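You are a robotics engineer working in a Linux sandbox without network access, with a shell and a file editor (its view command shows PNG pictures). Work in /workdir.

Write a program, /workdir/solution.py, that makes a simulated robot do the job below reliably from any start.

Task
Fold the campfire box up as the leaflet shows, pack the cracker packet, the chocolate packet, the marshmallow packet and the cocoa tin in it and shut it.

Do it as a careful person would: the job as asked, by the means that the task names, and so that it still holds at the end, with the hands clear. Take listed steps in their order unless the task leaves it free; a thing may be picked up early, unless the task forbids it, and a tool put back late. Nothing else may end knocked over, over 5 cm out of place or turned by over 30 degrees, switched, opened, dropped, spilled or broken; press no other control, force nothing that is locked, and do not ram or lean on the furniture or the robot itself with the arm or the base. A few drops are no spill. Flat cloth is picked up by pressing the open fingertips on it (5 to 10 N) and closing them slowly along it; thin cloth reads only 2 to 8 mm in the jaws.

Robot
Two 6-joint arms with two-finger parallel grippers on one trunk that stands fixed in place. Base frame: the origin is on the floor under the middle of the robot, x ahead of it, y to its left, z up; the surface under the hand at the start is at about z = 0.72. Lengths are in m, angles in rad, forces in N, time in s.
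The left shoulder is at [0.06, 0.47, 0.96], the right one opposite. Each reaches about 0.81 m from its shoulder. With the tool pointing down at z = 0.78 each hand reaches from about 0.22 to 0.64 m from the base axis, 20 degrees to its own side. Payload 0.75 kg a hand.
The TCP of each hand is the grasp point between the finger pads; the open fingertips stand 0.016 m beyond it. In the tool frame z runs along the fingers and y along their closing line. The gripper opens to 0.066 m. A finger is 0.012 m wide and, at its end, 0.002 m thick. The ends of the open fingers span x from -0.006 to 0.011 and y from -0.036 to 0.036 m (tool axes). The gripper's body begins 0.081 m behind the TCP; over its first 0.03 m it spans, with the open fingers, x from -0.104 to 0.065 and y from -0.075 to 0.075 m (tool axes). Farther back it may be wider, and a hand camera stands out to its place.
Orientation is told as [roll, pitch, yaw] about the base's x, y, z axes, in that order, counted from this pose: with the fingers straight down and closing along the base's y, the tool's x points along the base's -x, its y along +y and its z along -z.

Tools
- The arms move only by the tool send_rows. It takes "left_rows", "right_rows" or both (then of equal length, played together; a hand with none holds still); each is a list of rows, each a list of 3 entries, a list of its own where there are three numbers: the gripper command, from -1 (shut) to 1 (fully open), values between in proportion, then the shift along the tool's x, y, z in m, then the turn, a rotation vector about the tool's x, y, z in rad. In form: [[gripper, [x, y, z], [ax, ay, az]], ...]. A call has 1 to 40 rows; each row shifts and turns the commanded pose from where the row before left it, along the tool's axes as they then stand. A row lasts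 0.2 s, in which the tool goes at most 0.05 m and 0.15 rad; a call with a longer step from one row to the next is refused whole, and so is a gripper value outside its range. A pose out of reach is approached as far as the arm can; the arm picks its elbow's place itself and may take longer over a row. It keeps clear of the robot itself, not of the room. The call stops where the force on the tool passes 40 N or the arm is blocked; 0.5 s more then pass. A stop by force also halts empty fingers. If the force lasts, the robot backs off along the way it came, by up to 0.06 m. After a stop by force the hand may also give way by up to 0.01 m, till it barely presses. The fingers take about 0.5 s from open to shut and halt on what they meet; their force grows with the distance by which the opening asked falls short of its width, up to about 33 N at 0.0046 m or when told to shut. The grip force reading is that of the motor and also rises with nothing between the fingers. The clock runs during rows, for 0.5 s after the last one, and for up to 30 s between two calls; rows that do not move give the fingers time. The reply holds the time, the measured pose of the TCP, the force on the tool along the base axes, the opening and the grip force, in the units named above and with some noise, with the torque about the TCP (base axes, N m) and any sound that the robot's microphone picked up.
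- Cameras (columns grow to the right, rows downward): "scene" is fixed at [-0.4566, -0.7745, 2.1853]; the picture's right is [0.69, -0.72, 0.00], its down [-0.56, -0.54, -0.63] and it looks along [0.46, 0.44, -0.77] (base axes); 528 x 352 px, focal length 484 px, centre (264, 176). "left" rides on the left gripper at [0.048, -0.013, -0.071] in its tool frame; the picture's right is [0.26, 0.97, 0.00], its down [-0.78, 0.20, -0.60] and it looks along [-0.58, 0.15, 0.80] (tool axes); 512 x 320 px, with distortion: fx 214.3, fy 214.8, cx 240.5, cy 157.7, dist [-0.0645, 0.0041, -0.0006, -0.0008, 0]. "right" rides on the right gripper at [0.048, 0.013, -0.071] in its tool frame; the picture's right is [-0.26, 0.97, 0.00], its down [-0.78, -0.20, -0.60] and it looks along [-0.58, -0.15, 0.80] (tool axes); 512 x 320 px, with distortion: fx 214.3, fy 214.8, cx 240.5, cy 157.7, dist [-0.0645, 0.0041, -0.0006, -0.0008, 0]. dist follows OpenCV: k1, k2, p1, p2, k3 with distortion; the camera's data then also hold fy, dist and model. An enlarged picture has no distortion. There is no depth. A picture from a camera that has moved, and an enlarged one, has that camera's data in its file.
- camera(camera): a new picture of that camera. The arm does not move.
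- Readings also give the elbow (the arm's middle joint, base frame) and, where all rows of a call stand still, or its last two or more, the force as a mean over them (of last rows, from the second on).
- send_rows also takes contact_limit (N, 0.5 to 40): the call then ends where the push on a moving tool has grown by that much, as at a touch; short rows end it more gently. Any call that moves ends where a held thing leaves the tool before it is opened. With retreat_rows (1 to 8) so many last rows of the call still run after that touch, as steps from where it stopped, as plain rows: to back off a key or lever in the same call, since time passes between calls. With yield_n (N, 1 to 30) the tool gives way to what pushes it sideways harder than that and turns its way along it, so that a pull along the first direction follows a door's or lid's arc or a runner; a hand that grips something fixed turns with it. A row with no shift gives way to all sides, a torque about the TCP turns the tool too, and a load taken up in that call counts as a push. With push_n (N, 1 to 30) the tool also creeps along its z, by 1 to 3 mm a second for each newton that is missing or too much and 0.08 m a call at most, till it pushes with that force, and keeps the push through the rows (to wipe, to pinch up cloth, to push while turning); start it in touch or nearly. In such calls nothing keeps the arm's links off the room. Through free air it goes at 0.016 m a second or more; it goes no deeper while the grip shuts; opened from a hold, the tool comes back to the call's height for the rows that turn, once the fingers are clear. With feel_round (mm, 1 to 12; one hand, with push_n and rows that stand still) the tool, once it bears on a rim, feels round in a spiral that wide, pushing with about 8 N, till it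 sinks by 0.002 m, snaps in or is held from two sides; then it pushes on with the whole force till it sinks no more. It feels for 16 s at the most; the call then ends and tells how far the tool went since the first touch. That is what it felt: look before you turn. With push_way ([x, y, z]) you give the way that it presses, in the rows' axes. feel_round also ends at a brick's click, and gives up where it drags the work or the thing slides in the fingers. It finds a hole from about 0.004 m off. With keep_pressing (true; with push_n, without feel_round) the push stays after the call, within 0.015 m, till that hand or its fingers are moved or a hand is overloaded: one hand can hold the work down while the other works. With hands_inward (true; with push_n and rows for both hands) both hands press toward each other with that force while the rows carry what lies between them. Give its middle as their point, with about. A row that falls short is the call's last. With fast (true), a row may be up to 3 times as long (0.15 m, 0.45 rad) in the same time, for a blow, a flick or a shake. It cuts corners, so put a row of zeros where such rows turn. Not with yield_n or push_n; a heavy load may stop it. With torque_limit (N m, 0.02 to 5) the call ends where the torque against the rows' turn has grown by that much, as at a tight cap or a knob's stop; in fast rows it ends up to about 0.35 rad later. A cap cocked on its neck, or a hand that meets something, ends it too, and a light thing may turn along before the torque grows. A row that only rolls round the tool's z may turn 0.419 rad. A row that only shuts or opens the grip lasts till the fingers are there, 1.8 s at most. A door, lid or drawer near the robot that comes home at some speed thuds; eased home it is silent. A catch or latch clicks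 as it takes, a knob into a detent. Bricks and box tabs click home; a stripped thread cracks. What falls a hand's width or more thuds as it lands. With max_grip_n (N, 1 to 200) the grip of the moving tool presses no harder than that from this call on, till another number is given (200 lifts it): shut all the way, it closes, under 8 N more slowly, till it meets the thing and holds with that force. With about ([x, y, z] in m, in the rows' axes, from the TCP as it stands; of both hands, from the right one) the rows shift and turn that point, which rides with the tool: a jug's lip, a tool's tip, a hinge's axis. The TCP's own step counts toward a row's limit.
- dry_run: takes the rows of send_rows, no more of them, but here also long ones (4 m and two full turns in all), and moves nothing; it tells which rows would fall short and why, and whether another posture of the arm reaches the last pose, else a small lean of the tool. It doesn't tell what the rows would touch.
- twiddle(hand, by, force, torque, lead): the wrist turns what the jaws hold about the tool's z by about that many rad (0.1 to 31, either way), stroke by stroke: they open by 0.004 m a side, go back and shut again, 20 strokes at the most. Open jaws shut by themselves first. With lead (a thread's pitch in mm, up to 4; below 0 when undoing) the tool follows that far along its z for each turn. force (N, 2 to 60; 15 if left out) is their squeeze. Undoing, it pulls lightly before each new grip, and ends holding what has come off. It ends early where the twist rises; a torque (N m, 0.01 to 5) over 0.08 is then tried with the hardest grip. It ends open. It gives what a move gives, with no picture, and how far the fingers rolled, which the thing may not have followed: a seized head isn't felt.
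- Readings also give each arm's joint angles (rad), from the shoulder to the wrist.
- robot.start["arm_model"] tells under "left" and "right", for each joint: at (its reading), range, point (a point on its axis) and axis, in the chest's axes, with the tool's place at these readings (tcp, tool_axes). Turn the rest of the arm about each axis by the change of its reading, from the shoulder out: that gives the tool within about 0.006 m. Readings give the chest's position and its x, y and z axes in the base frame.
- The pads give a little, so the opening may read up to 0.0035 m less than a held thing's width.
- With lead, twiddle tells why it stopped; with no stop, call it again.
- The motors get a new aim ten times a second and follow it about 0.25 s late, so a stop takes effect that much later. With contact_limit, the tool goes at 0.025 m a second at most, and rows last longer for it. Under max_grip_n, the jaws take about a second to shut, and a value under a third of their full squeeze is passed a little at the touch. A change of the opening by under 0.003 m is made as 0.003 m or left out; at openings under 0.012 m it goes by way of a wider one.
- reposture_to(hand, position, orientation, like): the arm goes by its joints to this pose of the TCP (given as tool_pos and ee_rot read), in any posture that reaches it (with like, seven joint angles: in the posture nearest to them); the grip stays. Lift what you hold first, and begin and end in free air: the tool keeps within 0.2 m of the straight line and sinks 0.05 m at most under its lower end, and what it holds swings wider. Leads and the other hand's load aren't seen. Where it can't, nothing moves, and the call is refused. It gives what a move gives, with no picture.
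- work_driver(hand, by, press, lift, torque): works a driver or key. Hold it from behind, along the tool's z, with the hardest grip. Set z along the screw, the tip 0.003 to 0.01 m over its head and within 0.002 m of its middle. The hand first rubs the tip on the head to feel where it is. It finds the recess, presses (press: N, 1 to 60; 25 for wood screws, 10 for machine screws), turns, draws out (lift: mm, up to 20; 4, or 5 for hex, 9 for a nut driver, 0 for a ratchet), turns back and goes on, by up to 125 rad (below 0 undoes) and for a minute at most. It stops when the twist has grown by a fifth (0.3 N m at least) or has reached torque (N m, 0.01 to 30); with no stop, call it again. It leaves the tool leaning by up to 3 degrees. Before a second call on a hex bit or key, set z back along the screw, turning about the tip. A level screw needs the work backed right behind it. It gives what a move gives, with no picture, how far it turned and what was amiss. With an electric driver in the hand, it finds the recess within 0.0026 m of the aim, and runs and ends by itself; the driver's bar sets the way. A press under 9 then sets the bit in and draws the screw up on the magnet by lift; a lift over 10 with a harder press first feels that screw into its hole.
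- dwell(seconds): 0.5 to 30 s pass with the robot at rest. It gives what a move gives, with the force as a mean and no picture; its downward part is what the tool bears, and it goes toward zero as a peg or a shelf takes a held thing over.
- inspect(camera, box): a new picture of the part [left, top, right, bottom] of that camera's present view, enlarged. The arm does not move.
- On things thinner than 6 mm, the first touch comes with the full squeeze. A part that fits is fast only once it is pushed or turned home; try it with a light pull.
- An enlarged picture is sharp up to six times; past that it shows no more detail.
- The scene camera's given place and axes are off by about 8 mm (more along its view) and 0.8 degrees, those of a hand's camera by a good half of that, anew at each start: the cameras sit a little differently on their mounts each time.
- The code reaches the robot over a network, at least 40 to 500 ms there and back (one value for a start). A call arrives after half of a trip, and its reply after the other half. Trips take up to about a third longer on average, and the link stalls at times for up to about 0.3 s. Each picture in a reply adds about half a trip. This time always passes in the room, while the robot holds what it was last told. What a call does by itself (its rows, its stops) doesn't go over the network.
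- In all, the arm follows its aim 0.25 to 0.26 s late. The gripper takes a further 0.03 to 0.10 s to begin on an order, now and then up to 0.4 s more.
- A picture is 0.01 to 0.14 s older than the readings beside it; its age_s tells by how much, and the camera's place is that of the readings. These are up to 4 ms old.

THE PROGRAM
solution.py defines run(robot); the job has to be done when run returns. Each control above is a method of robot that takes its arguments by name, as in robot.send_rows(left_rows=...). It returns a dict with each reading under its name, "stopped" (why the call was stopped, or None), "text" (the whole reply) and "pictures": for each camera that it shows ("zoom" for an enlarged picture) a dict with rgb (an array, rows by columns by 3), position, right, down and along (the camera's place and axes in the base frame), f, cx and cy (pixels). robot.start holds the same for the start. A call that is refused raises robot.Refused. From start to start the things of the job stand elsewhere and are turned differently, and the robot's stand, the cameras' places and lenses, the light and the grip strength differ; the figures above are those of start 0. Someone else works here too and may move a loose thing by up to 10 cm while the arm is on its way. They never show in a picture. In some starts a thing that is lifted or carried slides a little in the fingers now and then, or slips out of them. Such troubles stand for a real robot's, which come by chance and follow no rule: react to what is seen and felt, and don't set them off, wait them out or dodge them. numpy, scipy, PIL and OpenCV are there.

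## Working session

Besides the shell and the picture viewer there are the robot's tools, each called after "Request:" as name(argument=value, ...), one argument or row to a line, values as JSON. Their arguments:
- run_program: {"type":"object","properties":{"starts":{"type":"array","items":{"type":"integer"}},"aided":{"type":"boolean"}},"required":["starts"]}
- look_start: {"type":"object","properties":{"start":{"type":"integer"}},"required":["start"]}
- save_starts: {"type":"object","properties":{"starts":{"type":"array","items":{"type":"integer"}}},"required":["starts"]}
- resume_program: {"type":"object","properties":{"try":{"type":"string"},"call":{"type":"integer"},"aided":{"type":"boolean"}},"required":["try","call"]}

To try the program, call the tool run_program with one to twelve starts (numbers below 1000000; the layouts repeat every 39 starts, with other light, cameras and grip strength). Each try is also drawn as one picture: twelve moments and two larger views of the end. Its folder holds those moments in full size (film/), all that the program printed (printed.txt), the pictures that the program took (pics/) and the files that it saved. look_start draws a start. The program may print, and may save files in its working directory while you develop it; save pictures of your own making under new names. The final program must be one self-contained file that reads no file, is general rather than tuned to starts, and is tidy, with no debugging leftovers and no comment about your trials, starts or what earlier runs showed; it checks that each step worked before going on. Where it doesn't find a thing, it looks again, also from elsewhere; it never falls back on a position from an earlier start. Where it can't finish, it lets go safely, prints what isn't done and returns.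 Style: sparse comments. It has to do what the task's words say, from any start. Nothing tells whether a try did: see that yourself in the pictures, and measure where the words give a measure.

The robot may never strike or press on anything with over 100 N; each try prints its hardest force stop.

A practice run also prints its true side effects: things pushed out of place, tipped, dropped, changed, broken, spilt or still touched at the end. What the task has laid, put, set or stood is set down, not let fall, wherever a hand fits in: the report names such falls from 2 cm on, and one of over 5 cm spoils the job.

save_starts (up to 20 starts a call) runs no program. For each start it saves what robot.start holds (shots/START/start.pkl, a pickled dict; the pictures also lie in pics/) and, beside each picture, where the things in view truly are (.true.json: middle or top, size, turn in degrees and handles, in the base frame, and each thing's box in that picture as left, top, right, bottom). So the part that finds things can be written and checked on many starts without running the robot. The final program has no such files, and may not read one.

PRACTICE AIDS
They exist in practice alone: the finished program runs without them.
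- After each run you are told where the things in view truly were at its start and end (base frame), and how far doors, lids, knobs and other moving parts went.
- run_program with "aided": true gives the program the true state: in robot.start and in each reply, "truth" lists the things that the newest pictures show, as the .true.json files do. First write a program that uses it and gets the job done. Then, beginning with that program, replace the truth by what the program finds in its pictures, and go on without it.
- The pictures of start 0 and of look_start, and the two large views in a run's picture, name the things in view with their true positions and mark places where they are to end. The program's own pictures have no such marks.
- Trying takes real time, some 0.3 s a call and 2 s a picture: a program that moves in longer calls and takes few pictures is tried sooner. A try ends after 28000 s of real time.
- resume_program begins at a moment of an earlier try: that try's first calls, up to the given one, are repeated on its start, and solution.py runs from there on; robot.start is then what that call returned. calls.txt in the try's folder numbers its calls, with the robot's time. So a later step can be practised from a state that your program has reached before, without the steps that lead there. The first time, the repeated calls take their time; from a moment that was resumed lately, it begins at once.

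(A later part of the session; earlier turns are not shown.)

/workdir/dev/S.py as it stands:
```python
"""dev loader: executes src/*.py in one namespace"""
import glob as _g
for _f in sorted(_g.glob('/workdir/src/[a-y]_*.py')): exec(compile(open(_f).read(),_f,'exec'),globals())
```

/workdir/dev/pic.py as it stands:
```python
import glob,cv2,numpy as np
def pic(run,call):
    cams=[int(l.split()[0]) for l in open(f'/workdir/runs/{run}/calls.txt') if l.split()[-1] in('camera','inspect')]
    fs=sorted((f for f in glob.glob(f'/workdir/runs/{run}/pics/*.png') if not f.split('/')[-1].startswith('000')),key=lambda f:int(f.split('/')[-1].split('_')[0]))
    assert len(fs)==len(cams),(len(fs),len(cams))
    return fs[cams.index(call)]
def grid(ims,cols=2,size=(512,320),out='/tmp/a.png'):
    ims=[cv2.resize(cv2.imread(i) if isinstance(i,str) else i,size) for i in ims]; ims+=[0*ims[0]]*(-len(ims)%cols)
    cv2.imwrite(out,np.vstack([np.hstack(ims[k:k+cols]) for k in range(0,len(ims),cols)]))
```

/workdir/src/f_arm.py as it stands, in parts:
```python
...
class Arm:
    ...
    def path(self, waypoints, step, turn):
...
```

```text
truly, parts that move: campfire box left lid wing turns from 90 (shut) to 0 (open) degrees: 0 at the start, 0 to 162.8 on the way, 96.4 at the end; campfire box left back ear turns from 90 (shut) to 0 (open) degrees: 0 at the start, -27.1 to 165.2 on the way, 89.4 at the end; campfire box lid turns from 90 (shut) to 0 (open) degrees: 0 at the start, -1.2 to 93.6 on the way, 93.6 at the end; campfire box back wall turns from 90 (shut) to 0 (open) degrees: -0 at the start, -1.2 to 90.6 on the way, 87.6 at the end; campfire box lid flap turns from 90 (shut) to 0 (open) degrees: 0 at the start, 0 to 109.4 on the way, 86.1 at the end; campfire box left side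 turns from 90 (shut) to 0 (open) degrees: 0 at the start, 0 to 147.2 on the way, 89.4 at the end; campfire box left front ear turns from 90 (shut) to 0 (open) degrees: -0 at the start, -26.7 to 162.1 on the way, 89.6 at the end; campfire box right lid wing turns from 90 (shut) to 0 (open) degrees: 0 at the start, 0 to 160.7 on the way, 94.1 at the end

start 1031: the program ran to its end; ended at 2361 s after 1170 calls; force stops 0; side effects: none; picture: runs/101_start1031/film.png
truly, at the start (base frame, m): campfire box middle [0.449, -0.212, 0.721], turned 2.0 degrees; cracker packet middle [0.315, -0.426, 0.734], turned -164.0 degrees; campfire box inside top [0.449, -0.21, 0.723], turned 2.0 degrees; chocolate packet middle [0.46, -0.536, 0.729], turned 66.0 degrees; marshmallow packet middle [0.367, 0.191, 0.734], turned 79.0 degrees; cocoa tin middle [0.273, 0.277, 0.734], turned -155.0 degrees; campfire box inner wall middle [0.454, -0.38, 0.721], turned to -0.0 degrees (shut 90.0, open 0.0); campfire box wall top middle [0.453, -0.352, 0.721], turned to -0.0 degrees (shut 90.0, open 0.0); campfire box front wall middle [0.452, -0.324, 0.721], turned to -0.0 degrees (shut 90.0, open 0.0); campfire box left front ear middle [0.336, -0.328, 0.721], turned to -0.0 degrees (shut 90.0, open 0.0); campfire box left lid wing middle [0.336, 0.006, 0.721], turned to 0.0 degrees (shut 90.0, open 0.0); campfire box right front ear middle [0.569, -0.321, 0.721], turned to -0.0 degrees (shut 90.0, open 0.0); campfire box left side middle [0.332, -0.215, 0.721], turned to 0.0 degrees (shut 90.0, open 0.0); campfire box lid middle [0.443, 0.006, 0.721], turned to 0.0 degrees (shut 90.0, open 0.0); campfire box lid flap middle [0.44, 0.108, 0.721], turned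 to 0.0 degrees (shut 90.0, open 0.0); campfire box left back ear middle [0.329, -0.104, 0.721], turned to 0.0 degrees (shut 90.0, open 0.0)
truly, at the end (base frame, m): campfire box left lid wing middle [0.315, -0.033, 0.75], turned to 90.9 degrees (shut 90.0, open 0.0); campfire box left side middle [0.31, -0.037, 0.747], turned to 89.9 degrees (shut 90.0, open 0.0); campfire box back wall middle [0.402, 0.05, 0.747], turned to 87.6 degrees (shut 90.0, open 0.0); campfire box lid middle [0.402, -0.03, 0.769], turned to 94.0 degrees (shut 90.0, open 0.0)
truly, parts that move: campfire box inner wall turns from 90 (shut) to 0 (open) degrees: -0 at the start, -0.3 to 110 on the way, 89.5 at the end; campfire box wall top turns from 90 (shut) to 0 (open) degrees: -0 at the start, -0 to 98.4 on the way, 89.7 at the end; campfire box front wall turns from 90 (shut) to 0 (open) degrees: -0 at the start, -0 to 91.2 on the way, 89.4 at the end; campfire box left front ear turns from 90 (shut) to 0 (open) degrees: -0 at the start, -59.9 to 158.8 on the way, 89.6 at the end; campfire box left lid wing turns from 90 (shut) to 0 (open) degrees: 0 at the start, 0 to 152.8 on the way, 90.9 at the end; campfire box right front ear turns from 90 (shut) to 0 (open) degrees: -0 at the start, -37.9 to 172 on the way, 89.6 at the end; campfire box left side turns from 90 (shut) to 0 (open) degrees: 0 at the start, 0 to 156.7 on the way, 89.9 at the end; campfire box lid turns from 90 (shut) to 0 (open) degrees: 0 at the start, -1.3 to 94 on the way, 94 at the end

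start 1070: the program ran to its end; ended at 2616 s after 1291 calls; force stops 1, the hardest at 40 N; side effects: none; picture: runs/101_start1070/film.png
truly, at the start (base frame, m): campfire box middle [0.449, -0.212, 0.721], turned 2.0 degrees; cracker packet middle [0.315, -0.426, 0.734], turned -164.0 degrees; campfire box inside top [0.449, -0.21, 0.723], turned 2.0 degrees; chocolate packet middle [0.46, -0.536, 0.729], turned 66.0 degrees; marshmallow packet middle [0.367, 0.191, 0.734], turned 79.0 degrees; cocoa tin middle [0.273, 0.277, 0.734], turned -155.0 degrees; campfire box left front ear middle [0.336, -0.328, 0.721], turned to -0.0 degrees (shut 90.0, open 0.0); campfire box inner wall middle [0.454, -0.38, 0.721], turned to -0.0 degrees (shut 90.0, open 0.0); campfire box wall top middle [0.453, -0.352, 0.721], turned to -0.0 degrees (shut 90.0, open 0.0); campfire box front wall middle [0.452, -0.324, 0.721], turned to -0.0 degrees (shut 90.0, open 0.0); campfire box left side middle [0.332, -0.215, 0.721], turned to 0.0 degrees (shut 90.0, open 0.0); campfire box left lid wing middle [0.336, 0.006, 0.721], turned to 0.0 degrees (shut 90.0, open 0.0); campfire box right front ear middle [0.569, -0.321, 0.721], turned to -0.0 degrees (shut 90.0, open 0.0); campfire box left back ear middle [0.329, -0.104, 0.721], turned to 0.0 degrees (shut 90.0, open 0.0); campfire box lid middle [0.443, 0.006, 0.721], turned to 0.0 degrees (shut 90.0, open 0.0); campfire box right side middle [0.566, -0.209, 0.721], turned to 0.0 degrees (shut 90.0, open 0.0)
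truly, at the end (base frame, m): campfire box left lid wing middle [0.322, -0.009, 0.753], turned to 94.3 degrees (shut 90.0, open 0.0); campfire box left side middle [0.316, -0.013, 0.747], turned to 89.8 degrees (shut 90.0, open 0.0); campfire box back wall middle [0.408, 0.075, 0.747], turned to 87.5 degrees (shut 90.0, open 0.0); campfire box lid middle [0.408, -0.006, 0.772], turned to 92.1 degrees (shut 90.0, open 0.0)
truly, parts that move: campfire box left front ear turns from 90 (shut) to 0 (open) degrees: -0 at the start, -47 to 159 on the way, 89.6 at the end; campfire box inner wall turns from 90 (shut) to 0 (open) degrees: -0 at the start, -0.3 to 109.1 on the way, 89.5 at the end; campfire box wall top turns from 90 (shut) to 0 (open) degrees: -0 at the start, -0 to 97.8 on the way, 89.7 at the end; campfire box front wall turns from 90 (shut) to 0 (open) degrees: -0 at the start, -0.1 to 91.2 on the way, 89.4 at the end; campfire box left side turns from 90 (shut) to 0 (open) degrees: 0 at the start, 0 to 152.9 on the way, 89.8 at the end; campfire box left lid wing turns from 90 (shut) to 0 (open) degrees: 0 at the start, 0 to 158.4 on the way, 94.3 at the end; campfire box right front ear turns from 90 (shut) to 0 (open) degrees: -0 at the start, -27.8 to 172 on the way, 89.6 at the end; campfire box left back ear turns from 90 (shut) to 0 (open) degrees: 0 at the start, -47.4 to 169.4 on the way, 89.4 at the end

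start 427: the program ran to its end; ended at 2415 s after 1177 calls; force stops 1, the hardest at 40 N; side effects: none; picture: runs/101_start427/film.png
truly, at the start (base frame, m): campfire box middle [0.437, -0.141, 0.721], turned 31.0 degrees; cracker packet middle [0.691, -0.37, 0.734], turned -124.0 degrees; campfire box inside top [0.436, -0.14, 0.723], turned 31.0 degrees; chocolate packet middle [0.473, -0.421, 0.729], turned -55.0 degrees; marshmallow packet middle [0.555, 0.339, 0.734], turned 90.0 degrees; cocoa tin middle [0.392, 0.217, 0.734], turned -133.0 degrees; campfire box lid middle [0.325, 0.046, 0.721], turned to 0.0 degrees (shut 90.0, open 0.0); campfire box lid flap middle [0.273, 0.134, 0.721], turned to 0.0 degrees (shut 90.0, open 0.0); campfire box right lid wing middle [0.415, 0.103, 0.721], turned to 0.0 degrees (shut 90.0, open 0.0); campfire box left lid wing middle [0.232, -0.006, 0.721], turned to 0.0 degrees (shut 90.0, open 0.0); campfire box back wall middle [0.38, -0.045, 0.721], turned to -0.0 degrees (shut 90.0, open 0.0); campfire box right back ear middle [0.48, 0.014, 0.721], turned to 0.0 degrees (shut 90.0, open 0.0); campfire box left back ear middle [0.28, -0.106, 0.721], turned to 0.0 degrees (shut 90.0, open 0.0); campfire box left side middle [0.337, -0.201, 0.721], turned to 0.0 degrees (shut 90.0, open 0.0); campfire box left front ear middle [0.394, -0.298, 0.721], turned to -0.0 degrees (shut 90.0, open 0.0); campfire box front wall middle [0.494, -0.237, 0.721], turned to -0.0 degrees (shut 90.0, open 0.0)
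truly, at the end (base frame, m): campfire box middle [0.394, -0.012, 0.721], turned 0.0 degrees; cracker packet middle [0.37, 0.023, 0.737], turned 1.0 degrees; campfire box inside top [0.394, -0.011, 0.723], turned 0.0 degrees; chocolate packet middle [0.428, -0.04, 0.732], turned 0.0 degrees; marshmallow packet middle [0.347, -0.045, 0.737], turned 0.0 degrees; cocoa tin middle [0.446, 0.023, 0.737], turned 132.0 degrees; campfire box wall top middle [0.395, -0.096, 0.772], turned to 89.8 degrees (shut 90.0, open 0.0); campfire box front wall middle [0.395, -0.099, 0.747], turned to 89.4 degrees (shut 90.0, open 0.0); campfire box inner wall middle [0.394, -0.092, 0.747], turned to 89.3 degrees (shut 90.0, open 0.0); campfire box left side middle [0.303, -0.013, 0.747], turned to 89.9 degrees (shut 90.0, open 0.0); campfire box lid flap middle [0.392, 0.297, 0.74], turned to 62.7 degrees (shut 90.0, open 0.0); campfire box left back ear middle [0.33, 0.072, 0.747], turned to 86.0 degrees (shut 90.0, open 0.0); campfire box right side middle [0.486, -0.012, 0.747], turned to 89.8 degrees (shut 90.0, open 0.0); scrap tray middle [0.39, 0.89, 0.731], turned 0.0 degrees; campfire box right back ear middle [0.457, 0.071, 0.747], turned to 89.4 degrees (shut 90.0, open 0.0); campfire box left lid wing middle [0.308, 0.209, 0.741], turned to 95.2 degrees (shut 90.0, open 0.0)
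truly, parts that move: campfire box lid turns from 90 (shut) to 0 (open) degrees: 0 at the start, 0 to 0.2 on the way, -0 at the end; campfire box lid flap turns from 90 (shut) to 0 (open) degrees: 0 at the start, 0 to 109.4 on the way, 62.7 at the end; campfire box right lid wing turns from 90 (shut) to 0 (open) degrees: 0 at the start, 0 to 149.8 on the way, 89.6 at the end; campfire box left lid wing turns from 90 (shut) to 0 (open) degrees: 0 at the start, 0 to 160.6 on the way, 95.2 at the end; campfire box back wall turns from 90 (shut) to 0 (open) degrees: -0 at the start, -0.3 to 3.4 on the way, 0 at the end; campfire box right back ear turns from 90 (shut) to 0 (open) degrees: 0 at the start, -30.5 to 172 on the way, 89.4 at the end; campfire box left back ear turns from 90 (shut) to 0 (open) degrees: 0 at the start, -60.9 to 167.4 on the way, 86 at the end; campfire box left side turns from 90 (shut) to 0 (open) degrees: 0 at the start, 0 to 156.9 on the way, 89.9 at the end

start 428: the program ran to its end; ended at 2623 s after 1199 calls; force stops 1, the hardest at 40 N; side effects: none; picture: runs/101_start428/film.png
truly, at the start (base frame, m): campfire box middle [0.45, 0.079, 0.721], turned 179.0 degrees; cracker packet middle [0.61, -0.377, 0.734], turned 137.0 degrees; campfire box inside top [0.45, 0.077, 0.723], turned 179.0 degrees; chocolate packet middle [0.296, -0.306, 0.729], turned 126.0 degrees; marshmallow packet middle [0.286, 0.333, 0.734], turned -164.0 degrees; cocoa tin middle [0.401, 0.507, 0.734], turned 67.0 degrees; campfire box right back ear middle [0.332, -0.03, 0.721], turned to 0.0 degrees (shut 90.0, open 0.0); campfire box right lid wing middle [0.341, -0.141, 0.721], turned to 0.0 degrees (shut 90.0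, open 0.0); campfire box back wall middle [0.449, -0.033, 0.721], turned to -0.0 degrees (shut 90.0, open 0.0); campfire box lid middle [0.447, -0.139, 0.721], turned to 0.0 degrees (shut 90.0, open 0.0); campfire box right front ear middle [0.335, 0.193, 0.721], turned to -0.0 degrees (shut 90.0, open 0.0); campfire box right side middle [0.334, 0.081, 0.721], turned to 0.0 degrees (shut 90.0, open 0.0); campfire box front wall middle [0.452, 0.191, 0.721], turned to -0.0 degrees (shut 90.0, open 0.0); campfire box wall top middle [0.452, 0.219, 0.721], turned to -0.0 degrees (shut 90.0, open 0.0); campfire box inner wall middle [0.453, 0.247, 0.721], turned to -0.0 degrees (shut 90.0, open 0.0); campfire box lid flap middle [0.446, -0.241, 0.721], turned to 0.0 degrees (shut 90.0, open 0.0)
truly, at the end (base frame, m): campfire box right side middle [0.304, 0.025, 0.747], turned to 90.0 degrees (shut 90.0, open 0.0); campfire box right lid wing middle [0.31, 0.021, 0.75], turned to 94.0 degrees (shut 90.0, open 0.0); long log middle [0.344, -0.89, 0.729], turned 0.0 degrees; campfire box wall top middle [0.395, 0.11, 0.772], turned to 89.9 degrees (shut 90.0, open 0.0); campfire box front wall middle [0.394, 0.113, 0.747], turned to 89.4 degrees (shut 90.0, open 0.0); campfire box lid flap middle [0.395, 0.101, 0.747], turned to 85.8 degrees (shut 90.0, open 0.0); campfire box lid middle [0.396, 0.019, 0.77], turned to 93.7 degrees (shut 90.0, open 0.0); long log middle [0.344, -0.941, 0.729], turned 0.0 degrees; short log middle [0.525, -0.89, 0.729], turned 0.0 degrees
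truly, parts that move: campfire box right back ear turns from 90 (shut) to 0 (open) degrees: 0 at the start, -64 to 169.2 on the way, 89.5 at the end; campfire box right lid wing turns from 90 (shut) to 0 (open) degrees: 0 at the start, 0 to 158.2 on the way, 94 at the end; campfire box back wall turns from 90 (shut) to 0 (open) degrees: -0 at the start, -0.4 to 90.5 on the way, 87.6 at the end; campfire box lid turns from 90 (shut) to 0 (open) degrees: 0 at the start, 0 to 93.7 on the way, 93.7 at the end; campfire box right front ear turns from 90 (shut) to 0 (open) degrees: -0 at the start, -63.6 to 158 on the way, 89.6 at the end; campfire box right side turns from 90 (shut) to 0 (open) degrees: 0 at the start, 0 to 157.8 on the way, 90 at the end; campfire box front wall turns from 90 (shut) to 0 (open) degrees: -0 at the start, -0.1 to 91.3 on the way, 89.4 at the end; campfire box wall top turns from 90 (shut) to 0 (open) degrees: -0 at the start, -0 to 98.1 on the way, 89.9 at the end

start 429: the program ran to its end; ended at 2291 s after 1057 calls; force stops 0; side effects: none; picture: runs/101_start429/film.png
truly, at the start (base frame, m): campfire box middle [0.374, -0.06, 0.721], turned -22.0 degrees; cracker packet middle [0.483, -0.377, 0.734], turned 34.0 degrees; campfire box inside top [0.375, -0.058, 0.723], turned -22.0 degrees; chocolate packet middle [0.359, -0.451, 0.729], turned -42.0 degrees; cocoa tin middle [0.334, 0.291, 0.734], turned 168.0 degrees; campfire box right front ear middle [0.44, -0.208, 0.721], turned to -0.0 degrees (shut 90.0, open 0.0); campfire box left back ear middle [0.308, 0.087, 0.721], turned to 0.0 degrees (shut 90.0, open 0.0); campfire box inner wall middle [0.312, -0.216, 0.721], turned to -0.0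 degrees (shut 90.0, open 0.0); campfire box wall top middle [0.322, -0.19, 0.721], turned to -0.0 degrees (shut 90.0, open 0.0); campfire box back wall middle [0.416, 0.044, 0.721], turned to -0.0 degrees (shut 90.0, open 0.0); campfire box left lid wing middle [0.359, 0.185, 0.721], turned to 0.0 degrees (shut 90.0, open 0.0); campfire box front wall middle [0.333, -0.164, 0.721], turned to -0.0 degrees (shut 90.0, open 0.0); campfire box lid middle [0.456, 0.142, 0.721], turned to 0.0 degrees (shut 90.0, open 0.0); campfire box right side middle [0.483, -0.104, 0.721], turned to 0.0 degrees (shut 90.0, open 0.0); campfire box left side middle [0.266, -0.016, 0.721], turned to 0.0 degrees (shut 90.0, open 0.0); campfire box right back ear middle [0.524, 0.0, 0.721], turned to 0.0 degrees (shut 90.0, open 0.0)
truly, at the end (base frame, m): campfire box middle [0.403, -0.011, 0.721], turned 0.0 degrees; cracker packet middle [0.381, 0.025, 0.737], turned 2.0 degrees; campfire box inside top [0.403, -0.01, 0.723], turned 0.0 degrees; chocolate packet middle [0.434, -0.037, 0.732], turned 0.0 degrees; cocoa tin middle [0.458, 0.024, 0.737], turned 138.0 degrees; scrap tray middle [0.39, 0.94, 0.731], turned 0.0 degrees
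truly, parts that move: campfire box right front ear turns from 90 (shut) to 0 (open) degrees: -0 at the start, -51.8 to 172 on the way, 89.6 at the end; campfire box left back ear turns from 90 (shut) to 0 (open) degrees: 0 at the start, -42.7 to 160.8 on the way, 89.5 at the end; campfire box inner wall turns from 90 (shut) to 0 (open) degrees: -0 at the start, -0.5 to 109.4 on the way, 90 at the end; campfire box wall top turns from 90 (shut) to 0 (open) degrees: -0 at the start, -0 to 98.3 on the way, 89.2 at the end; campfire box back wall turns from 90 (shut) to 0 (open) degrees: -0 at the start, -0.4 to 90.5 on the way, 87.6 at the end; campfire box left lid wing turns from 90 (shut) to 0 (open) degrees: 0 at the start, 0 to 153 on the way, 90.9 at the end; campfire box front wall turns from 90 (shut) to 0 (open) degrees: -0 at the start, -0 to 90.8 on the way, 89.4 at the end; campfire box lid turns from 90 (shut) to 0 (open) degrees: 0 at the start, -0.1 to 93.8 on the way, 93.8 at the end
```

```bash
cd /workdir
dev/st 101 | sed -E 's/(survey|make_room|raise_sides|tuck_ears|lock_front|crease_lid) [0-9]+;//g' | cut -c1-500; grep -E "NOTE|CHECK|VIEW" runs/101_start427/out.txt | tail -32 | sed -E 's/\|.*b\[/b[/' | cut -c1-170
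```

```text
101_start1005: fill 1056;shut 1134;
101_start1010: fill 1024;trouble shut Stopped('something is in the way');shut 1152;
101_start1016: fill 1141;shut 1219;
101_start1031: fill 1021;trouble shut Stopped('something is in the way');shut 1170;
101_start1032: fill 1066;trouble shut Failed('the lid does not stay shut');shut 1151;
101_start1054: trouble crease_lid Failed("cannot fold ('wing', -1)");fill 1419;shut 1497;
101_start1070: fill 1142;trouble shut Stopped('something is in the way');shut 1291;
101_start403: fill 998;shut 1076;
101_start422: fill 1133;shut 1211;
101_start427: trouble fill Failed('no pose within reach');fill 1108;trouble shut Failed('the box has moved');trouble shut Failed('cannot make out the lid');trouble shut Failed('cannot make out the lid');trouble shut Failed('no pose within reach');GAVE UP shut no pose within reach;
101_start428: fill 1044;trouble shut Failed('the lid does not stay shut');shut 1199;
101_start429: fill 979;shut 1057;
  VIEW 1150 scene BAD n12 0.11 front=90 top=90 inner=89 back=52 lid=42 flap=60 ls=90 lfe=90 lbe=90 lw=91 rs=90 rfe=89 rbe=91 rw=88 b[388 654 -178]
  VIEW 1150 scene BAD n19 0.13 front=90 top=90 inner=89 back=52 lid=42 flap=60 ls=90 lfe=90 lbe=90 lw=91 rs=90 rfe=89 rbe=91 rw=88 b[388 654 -178]
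  VIEW 1150 scene BAD n9 0.18 front=90 top=90 inner=89 back=52 lid=42 flap=60 ls=90 lfe=90 lbe=90 lw=91 rs=90 rfe=89 rbe=91 rw=88 b[388 654 -178]
  VIEW 1150 scene BAD n15 0.22 front=90 top=90 inner=89 back=52 lid=42 flap=60 ls=90 lfe=90 lbe=90 lw=91 rs=90 rfe=89 rbe=91 rw=88 b[388 654 -178]
  VIEW 1152 left BAD n40 0.73 front=90 top=90 inner=89 back=52 lid=42 flap=60 ls=90 lfe=90 lbe=90 lw=91 rs=90 rfe=89 rbe=91 rw=88 b[388 654 -178]
  VIEW 1152 left BAD n43 0.80 front=90 top=90 inner=89 back=52 lid=42 flap=60 ls=90 lfe=90 lbe=90 lw=91 rs=90 rfe=89 rbe=91 rw=88 b[388 654 -178]
  VIEW 1152 left BAD n47 0.76 front=90 top=90 inner=89 back=52 lid=42 flap=60 ls=90 lfe=90 lbe=90 lw=91 rs=90 rfe=89 rbe=91 rw=88 b[388 654 -178]
  VIEW 1152 left BAD n48 0.76 front=90 top=90 inner=89 back=52 lid=42 flap=60 ls=90 lfe=90 lbe=90 lw=91 rs=90 rfe=89 rbe=91 rw=88 b[388 654 -178]
NOTE trouble shut Failed('cannot make out the lid')
  VIEW 1154 scene BAD n3 0.05 front=90 top=90 inner=89 back=52 lid=42 flap=60 ls=90 lfe=90 lbe=90 lw=91 rs=90 rfe=89 rbe=91 rw=88 b[388 654 -178]
  VIEW 1154 scene BAD n13 0.10 front=90 top=90 inner=89 back=52 lid=42 flap=60 ls=90 lfe=90 lbe=90 lw=91 rs=90 rfe=89 rbe=91 rw=88 b[388 654 -178]
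  VIEW 1154 scene BAD n10 0.08 front=90 top=90 inner=89 back=52 lid=42 flap=60 ls=90 lfe=90 lbe=90 lw=91 rs=90 rfe=89 rbe=91 rw=88 b[388 654 -178]
  VIEW 1155 scene ok n55 1.00 front=90 top=90 inner=89 back=52 lid=42 flap=60 ls=90 lfe=90 lbe=90 lw=91 rs=90 rfe=89 rbe=91 rw=88 b[-389 -654 2]
  VIEW 1156 scene BAD n0 0.00 front=90 top=90 inner=89 back=52 lid=42 flap=60 ls=90 lfe=90 lbe=90 lw=91 rs=90 rfe=89 rbe=91 rw=88 b[-389 -654 2]
  VIEW 1157 scene BAD n16 0.13 front=90 top=90 inner=89 back=52 lid=42 flap=60 ls=90 lfe=90 lbe=90 lw=91 rs=90 rfe=89 rbe=91 rw=88 b[-389 -654 2]
  VIEW 1157 scene BAD n33 0.19 front=90 top=90 inner=89 back=52 lid=42 flap=60 ls=90 lfe=90 lbe=90 lw=91 rs=90 rfe=89 rbe=91 rw=88 b[-389 -654 2]
  VIEW 1157 scene BAD n0 0.00 front=90 top=90 inner=89 back=52 lid=42 flap=60 ls=90 lfe=90 lbe=90 lw=91 rs=90 rfe=89 rbe=91 rw=88 b[-389 -654 2]
  VIEW 1157 scene BAD n0 0.00 front=90 top=90 inner=89 back=52 lid=42 flap=60 ls=90 lfe=90 lbe=90 lw=91 rs=90 rfe=89 rbe=91 rw=88 b[-389 -654 2]
  VIEW 1159 left ok n53 0.95 front=90 top=90 inner=89 back=14 flap=60 ls=90 lfe=90 lbe=90 lw=91 rs=90 rfe=89 rbe=92 rw=88 b[-399 -637 2]
NOTE trouble shut Failed('no pose within reach')
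  VIEW 1161 scene BAD n0 0.00 front=90 top=90 inner=89 back=14 flap=60 ls=90 lfe=90 lbe=90 lw=91 rs=90 rfe=89 rbe=92 rw=88 b[-399 -637 2]
  VIEW 1161 scene BAD n3 0.05 front=90 top=90 inner=89 back=14 flap=60 ls=90 lfe=90 lbe=90 lw=91 rs=90 rfe=89 rbe=92 rw=88 b[-399 -637 2]
  VIEW 1161 scene BAD n7 0.11 front=90 top=90 inner=89 back=14 flap=60 ls=90 lfe=90 lbe=90 lw=91 rs=90 rfe=89 rbe=92 rw=88 b[-399 -637 2]
  VIEW 1162 scene BAD n54 0.21 front=90 top=90 inner=89 back=14 flap=60 ls=90 lfe=90 lbe=90 lw=91 rs=90 rfe=89 rbe=92 rw=88 b[-399 -637 2]
  VIEW 1164 left BAD n34 0.21 front=90 top=90 inner=89 back=14 flap=60 ls=90 lfe=90 lbe=90 lw=91 rs=90 rfe=89 rbe=92 rw=88 b[-399 -637 2]
  VIEW 1166 left BAD n48 0.39 front=90 top=90 inner=89 back=14 flap=60 ls=90 lfe=90 lbe=90 lw=91 rs=90 rfe=89 rbe=92 rw=88 b[-399 -637 2]
  VIEW 1168 left BAD n48 0.48 front=90 top=90 inner=89 back=14 flap=60 ls=90 lfe=90 lbe=90 lw=91 rs=90 rfe=89 rbe=92 rw=88 b[-399 -637 2]
  VIEW 1170 left BAD n71 0.51 front=90 top=90 inner=89 back=14 flap=60 ls=90 lfe=90 lbe=90 lw=91 rs=90 rfe=89 rbe=92 rw=88 b[-399 -637 2]
  VIEW 1172 left BAD n132 0.61 front=90 top=90 inner=89 back=14 flap=60 ls=90 lfe=90 lbe=90 lw=91 rs=90 rfe=89 rbe=92 rw=88 b[-399 -637 2]
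  VIEW 1175 right BAD n0 0.00 front=90 top=90 inner=89 back=14 flap=60 ls=90 lfe=90 lbe=90 lw=91 rs=90 rfe=89 rbe=92 rw=88 b[-399 -637 2]
  VIEW 1177 right ok n41 0.77 front=90 top=90 inner=89 back=13 flap=60 ls=90 lfe=90 lbe=90 lw=91 rs=90 rfe=89 rbe=92 rw=88 b[260 513 2]
NOTE GAVE UP shut no pose within reach
```

```bash
cd /workdir; f(){ awk -v a=$2 -v b=$3 '{ if (match($0,/^#[0-9]+/)) n=substr($0,2,RLENGTH-1)+0; if ($1=="VIEW") n=$2; if (n>=a && n<=b) print }' runs/$1/out.txt | grep -E "NOTE|CHECK|VIEW" | sed -E 's/\|.*b\[/b[/; s/ (lbe|rbe|lfe|rfe|fw|iw|wt|front|top|inner|ls|rs|llw|rlw|lw|rw)=[-0-9]+//g; s/\|.*//' | uniq | cut -c1-120; }; f 101_start427 1098 1149; echo; f 101_start1032 1135 1151; echo; f 101_start428 1112 1135
```

```text
NOTE refutes 93 93
  VIEW 1104 right BAD n19 1.00 flap=63 b[4 -0 0]
  VIEW 1105 scene ok n93 1.00 flap=63 b[4 -1 0]
  VIEW 1106 right ok n45 0.88 cracker packet err[-2 1 -0] b[4 -1 0]
  VIEW 1106 right BAD n0 0.00 cocoa tin err[-4 3 -42] b[4 -1 0]
  VIEW 1106 right BAD n11 0.73 chocolate packet err[-5 2 0] b[4 -1 0]
  VIEW 1106 right ok n51 0.75 marshmallow packet err[-4 2 0] b[4 -1 0]
  VIEW 1108 scene ok n78 0.99 flap=63 b[4 -1 -0]
  VIEW 1108 scene BAD n2 1.00 cracker packet err[-2 1 -0] b[4 -1 -0]
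  VIEW 1108 scene ok n25 0.93 cocoa tin err[-2 2 -42] b[4 -1 0]
  VIEW 1108 scene BAD n14 0.93 chocolate packet err[-5 2 0] b[4 -1 0]
  VIEW 1108 scene BAD n0 0.00 marshmallow packet err[-4 2 0] b[4 -1 0]
CHECKPOINT fill 1108
NOTE real 08:15:54 clock 2199
  VIEW 1109 scene ok n135 0.97 back=96 lid=80 flap=60 b[3 -1 0]
  VIEW 1111 right ok n90 1.00 back=52 lid=42 flap=60 b[5 1 -0]
  VIEW 1114 right BAD n11 0.69 back=52 lid=42 flap=60 b[5 1 -0]
  VIEW 1114 right BAD n12 0.43 back=52 lid=42 flap=60 b[5 1 -0]
  VIEW 1115 scene BAD n13 1.00 back=52 lid=42 flap=60 b[5 1 -0]
  VIEW 1117 scene ok n57 0.98 back=52 lid=42 flap=60 b[-386 -656 2]
  VIEW 1118 scene BAD n0 0.00 back=52 lid=42 flap=60 b[-386 -656 2]
NOTE trouble shut Failed('the box has moved')
  VIEW 1119 scene BAD n0 0.00 back=52 lid=42 flap=60 b[-386 -656 2]
  VIEW 1120 scene ok n57 1.00 back=52 lid=42 flap=60 b[388 654 -178]
  VIEW 1121 scene BAD n3 0.05 back=52 lid=42 flap=60 b[388 654 -178]
  VIEW 1122 scene BAD n7 0.10 back=52 lid=42 flap=60 b[388 654 -178]
  VIEW 1122 scene BAD n17 0.11 back=52 lid=42 flap=60 b[388 654 -178]
  VIEW 1122 scene BAD n15 0.10 back=52 lid=42 flap=60 b[388 654 -178]
  VIEW 1122 scene BAD n12 0.13 back=52 lid=42 flap=60 b[388 654 -178]
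  VIEW 1124 left BAD n42 0.75 back=52 lid=42 flap=60 b[388 654 -178]
  VIEW 1124 left BAD n42 0.71 back=52 lid=42 flap=60 b[388 654 -178]
  VIEW 1124 left BAD n45 0.71 back=52 lid=42 flap=60 b[388 654 -178]
  VIEW 1124 left BAD n47 0.78 back=52 lid=42 flap=60 b[388 654 -178]
NOTE trouble shut Failed('cannot make out the lid')
  VIEW 1126 scene BAD n5 0.08 back=52 lid=42 flap=60 b[388 654 -178]
  VIEW 1126 scene BAD n10 0.07 back=52 lid=42 flap=60 b[388 654 -178]
  VIEW 1126 scene BAD n13 0.12 back=52 lid=42 flap=60 b[388 654 -178]
  VIEW 1127 scene BAD n84 0.66 back=52 lid=42 flap=60 b[388 654 -178]
  VIEW 1129 left BAD n4 0.03 back=52 lid=42 flap=60 b[388 654 -178]
  VIEW 1131 left BAD n41 0.34 back=52 lid=42 flap=60 b[388 654 -178]
  VIEW 1133 left BAD n52 0.55 back=52 lid=42 flap=60 b[388 654 -178]
  VIEW 1135 left BAD n9 0.14 back=52 lid=42 flap=60 b[388 654 -178]
  VIEW 1137 left BAD n99 0.47 back=52 lid=42 flap=60 b[388 654 -178]
  VIEW 1140 right BAD n1 0.01 back=52 lid=42 flap=60 b[388 654 -178]
  VIEW 1142 right BAD n0 0.00 back=52 lid=42 flap=60 b[388 654 -178]
  VIEW 1144 right BAD n0 0.00 back=52 lid=42 flap=60 b[388 654 -178]
  VIEW 1146 right BAD n0 0.00 back=52 lid=42 flap=60 b[388 654 -178]
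  VIEW 1148 right BAD n32 0.57 back=52 lid=42 flap=60 b[388 654 -178]

  VIEW 1141 scene ok n309 0.99 back=96 lid=82 flap=57 b[6 4 0]
  VIEW 1143 right ok n160 0.99 back=86 lid=52 flap=58 b[6 5 -0]
NOTE trouble shut Failed('the lid does not stay shut')
  VIEW 1145 scene BAD n153 0.62 back=86 lid=52 flap=58 b[6 5 -0]
  VIEW 1145 scene BAD n154 0.62 back=86 lid=52 flap=58 b[6 5 -0]
  VIEW 1146 scene ok n210 0.78 back=88 lid=53 flap=58 b[-6 -4 -180]
  VIEW 1147 scene ok n212 0.76 back=88 lid=53 flap=58 b[-6 -4 -180]
  VIEW 1148 scene ok n246 1.00 back=88 lid=89 flap=58 b[-7 -4 -180]
  VIEW 1150 left ok n86 0.99 back=90 lid=92 flap=87 b[-8 -3 -180]
CHECKPOINT shut 1151
NOTE real 08:17:47 clock 2141

  VIEW 1119 scene ok n261 0.98 back=88 lid=87 flap=60 b[-0 -4 0]
  VIEW 1121 left ok n136 0.96 back=87 lid=52 flap=60 b[0 -3 0]
NOTE trouble shut Failed('the lid does not stay shut')
  VIEW 1123 scene BAD n293 0.83 back=87 lid=52 flap=60 b[0 -3 0]
  VIEW 1123 scene ok n294 0.84 back=87 lid=55 flap=60 b[-0 -4 0]
  VIEW 1124 scene ok n264 0.99 back=87 lid=87 flap=60 b[-0 -4 0]
  VIEW 1126 left ok n137 0.94 back=87 lid=71 flap=60 b[-0 -3 0]
  VIEW 1129 left BAD n36 0.71 back=87 lid=71 flap=60 b[-0 -3 0]
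  VIEW 1129 left BAD n35 0.70 back=87 lid=71 flap=60 b[-0 -3 0]
  VIEW 1129 left BAD n36 0.73 back=87 lid=71 flap=60 b[-0 -3 0]
  VIEW 1130 scene ok n28 1.00 back=87 lid=71 flap=60 b[-0 -3 0]
```

```bash
cd /workdir; python -c "
import sys; sys.path.insert(0,'dev')
from pic import *
o=lambda r,n:f'runs/101_start{r}/ov/{n}_box.png'
grid([o(427,1108),o(427,1109),o(427,1111),o(1032,1141),o(1032,1143),o(428,1121)],3,(426,320))"; cat dev/vis.py | head -30
```

```text
import cv2,numpy as np
def overlay(v,k=1):
    im=cv2.resize(v.rgb.astype('u1'),None,fx=k,fy=k,interpolation=cv2.INTER_CUBIC) if k!=1 else v.rgb.astype('u1').copy()
    if hasattr(v,'trace'):
        uv,n,idx,off,sg,sight=v.trace
        for u,o,s in zip(uv,off,sight):
            cv2.circle(im,tuple((u*k+(k-1)/2).round().astype(int).tolist()),1,(0,255,0) if abs(o)<2.5 else (255,0,0) if s else (255,255,0),-1)
    return im
def sheet(ims,cols=3,f='/tmp/m.png',labels=None):
    h=max(i.shape[0] for i in ims); w=max(i.shape[1] for i in ims); W=np.zeros((h*-(-len(ims)//cols),w*cols,3),'u1')
    for k,i in enumerate(ims):
        y,x=h*(k//cols),w*(k%cols); W[y:y+i.shape[0],x:x+i.shape[1]]=i
        if labels: cv2.putText(W,str(labels[k]),(x+4,y+14),0,0.45,(255,255,0))
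    cv2.imwrite(f,W[...,::-1])
```

View /tmp/a.png

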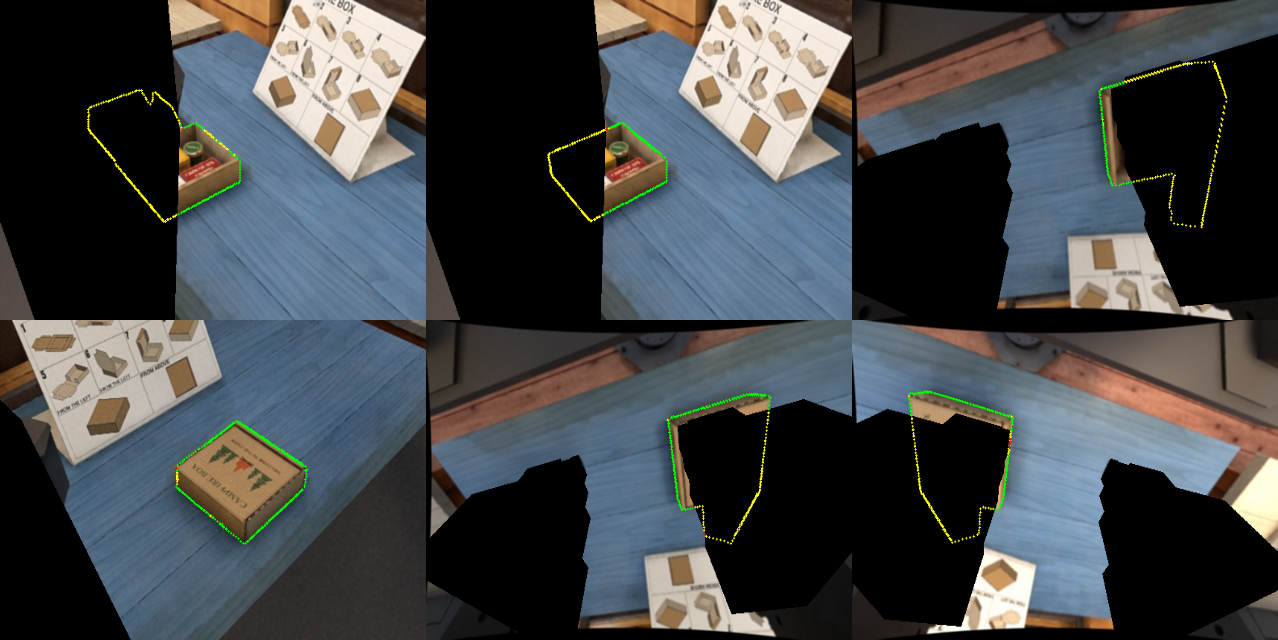

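```bash
cd /workdir
grep CHECK runs/101_start1054/out.txt | tr '\n' ' '; echo; awk '{ if (match($0,/^#[0-9]+/)) n=substr($0,2,RLENGTH-1)+0; if (n>=700 && n<=1200) print }' runs/101_start1054/out.txt | grep -E "VIEW|NOTE" | sed -E 's/ (lbe|rbe|lfe|rfe|fw|iw|wt|front|top|inner|ls|rs|flap|lf|rw|rlw)=[-0-9]+//g; s/  VIEW //' | uniq | cut -c1-60 | paste - - | head -30; cat dev/off.py
```

```text
CHECKPOINT survey 37 CHECKPOINT make_room 73 CHECKPOINT raise_sides 375 CHECKPOINT tuck_ears 426 CHECKPOINT lock_front 585 CHECKPOINT crease_lid 1303 CHECKPOINT fill 1419 CHECKPOINT shut 1497 
706 left ok n91 0.93 lw=16 | llw=26 b[2 4 -0]	741 left BAD n63 0.84 lw=77 | llw=79 b[4 3 -0]
741 left BAD n62 0.84 lw=77 | llw=79 b[4 3 -0]	741 left ok n62 0.84 lw=75 | llw=79 b[-3 2 -1]
NOTE refutes 246 255	762 left BAD n61 0.80 lw=91 | llw=79 b[-0 -0 -1]
762 left BAD n61 0.79 lw=91 | llw=79 b[-0 -0 -1]	763 scene ok n248 0.96 lw=83 | llw=79 b[4 -1 0]
786 left BAD n61 0.85 lw=91 | llw=91 b[8 -4 -1]	786 left ok n50 0.94 lw=84 | llw=91 b[-4 -11 -2]
NOTE refutes 254 263	789 left ok n55 0.92 lw=84 | b[3 -0 -1]
794 left ok n54 0.92 lw=84 | b[4 -0 -1]	796 left BAD n61 0.84 lw=84 | llw=90 b[4 -0 -1]
796 left BAD n60 0.85 lw=84 | llw=90 b[4 -0 -1]	796 left ok n60 0.83 lw=86 | llw=90 b[-2 2 -1]
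NOTE refutes 254 258	814 left BAD n57 0.88 lw=91 | llw=91 b[1 0 -1]
814 left ok n53 0.90 lw=86 | llw=91 b[-3 0 -1]	NOTE refutes 247 259
837 left BAD n63 0.82 lw=91 | llw=95 b[0 -2 -1]	837 left ok n66 0.87 lw=85 | llw=95 b[-2 -2 -1]
NOTE refutes 248 259	860 left BAD n52 0.87 lw=91 | llw=95 b[2 -4 -1]
860 left ok n69 0.87 lw=83 | llw=95 b[-2 -1 -0]	NOTE refutes 247 257
863 left ok n54 0.92 lw=83 | b[3 -1 -0]	868 left ok n52 0.91 lw=83 | b[4 -0 -1]
870 left BAD n49 0.86 lw=83 | llw=95 b[4 -0 -1]	870 left ok n58 0.85 lw=84 | llw=95 b[-1 -7 -1]
NOTE refutes 251 259	888 left ok n75 0.89 lw=86 | llw=95 b[-1 -2 -1]
906 left BAD n53 0.85 lw=91 | llw=95 b[3 -5 -1]	906 left ok n73 0.88 lw=84 | llw=95 b[-1 -2 -1]
NOTE refutes 247 258	909 left ok n54 0.92 lw=84 | b[3 0 -1]
914 left ok n51 0.91 lw=84 | b[4 -1 -1]	916 left ok n55 0.96 lw=86 | llw=95 b[-0 -2 -1]
937 left BAD n69 0.86 lw=91 | llw=95 b[4 -4 -1]	937 left ok n70 0.88 lw=85 | llw=95 b[-0 -3 -1]
NOTE refutes 242 256	955 left ok n74 0.89 lw=85 | llw=95 b[-0 -2 -0]
957 left ok n55 0.92 lw=85 | b[3 -0 -0]	962 left ok n54 0.93 lw=85 | b[4 -1 -0]
964 left BAD n52 0.87 lw=85 | llw=95 b[4 -1 -0]	964 left ok n72 0.90 lw=86 | llw=95 b[0 -2 -0]
NOTE refutes 245 256	986 left BAD n72 0.86 lw=91 | llw=95 b[3 -3 -1]
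986 left ok n73 0.87 lw=84 | llw=95 b[-0 -3 -1]	NOTE refutes 244 255
989 left ok n56 0.93 lw=84 | b[4 -0 -1]	994 left ok n54 0.95 lw=84 | b[4 -1 -0]
996 left BAD n73 0.85 lw=84 | llw=95 b[4 -1 -0]	996 left ok n76 0.87 lw=85 | llw=95 b[1 -2 -0]
NOTE refutes 245 253	1018 left ok n77 0.89 lw=86 | llw=95 b[1 -2 -0]
1039 left BAD n75 0.87 lw=91 | llw=96 b[4 -3 -0]	1039 left ok n75 0.87 lw=85 | llw=96 b[-0 -2 0]
NOTE refutes 237 249	1042 left ok n56 0.93 lw=85 | b[3 -0 0]
import sys,pickle; sys.path.insert(0,'/workdir/dev')
from S import *
import S
def load(ck):
    job=Job.__new__(Job); n,d=pickle.load(open('/workdir/runs/'+ck,'rb')); job.__dict__.update(d); return job
```

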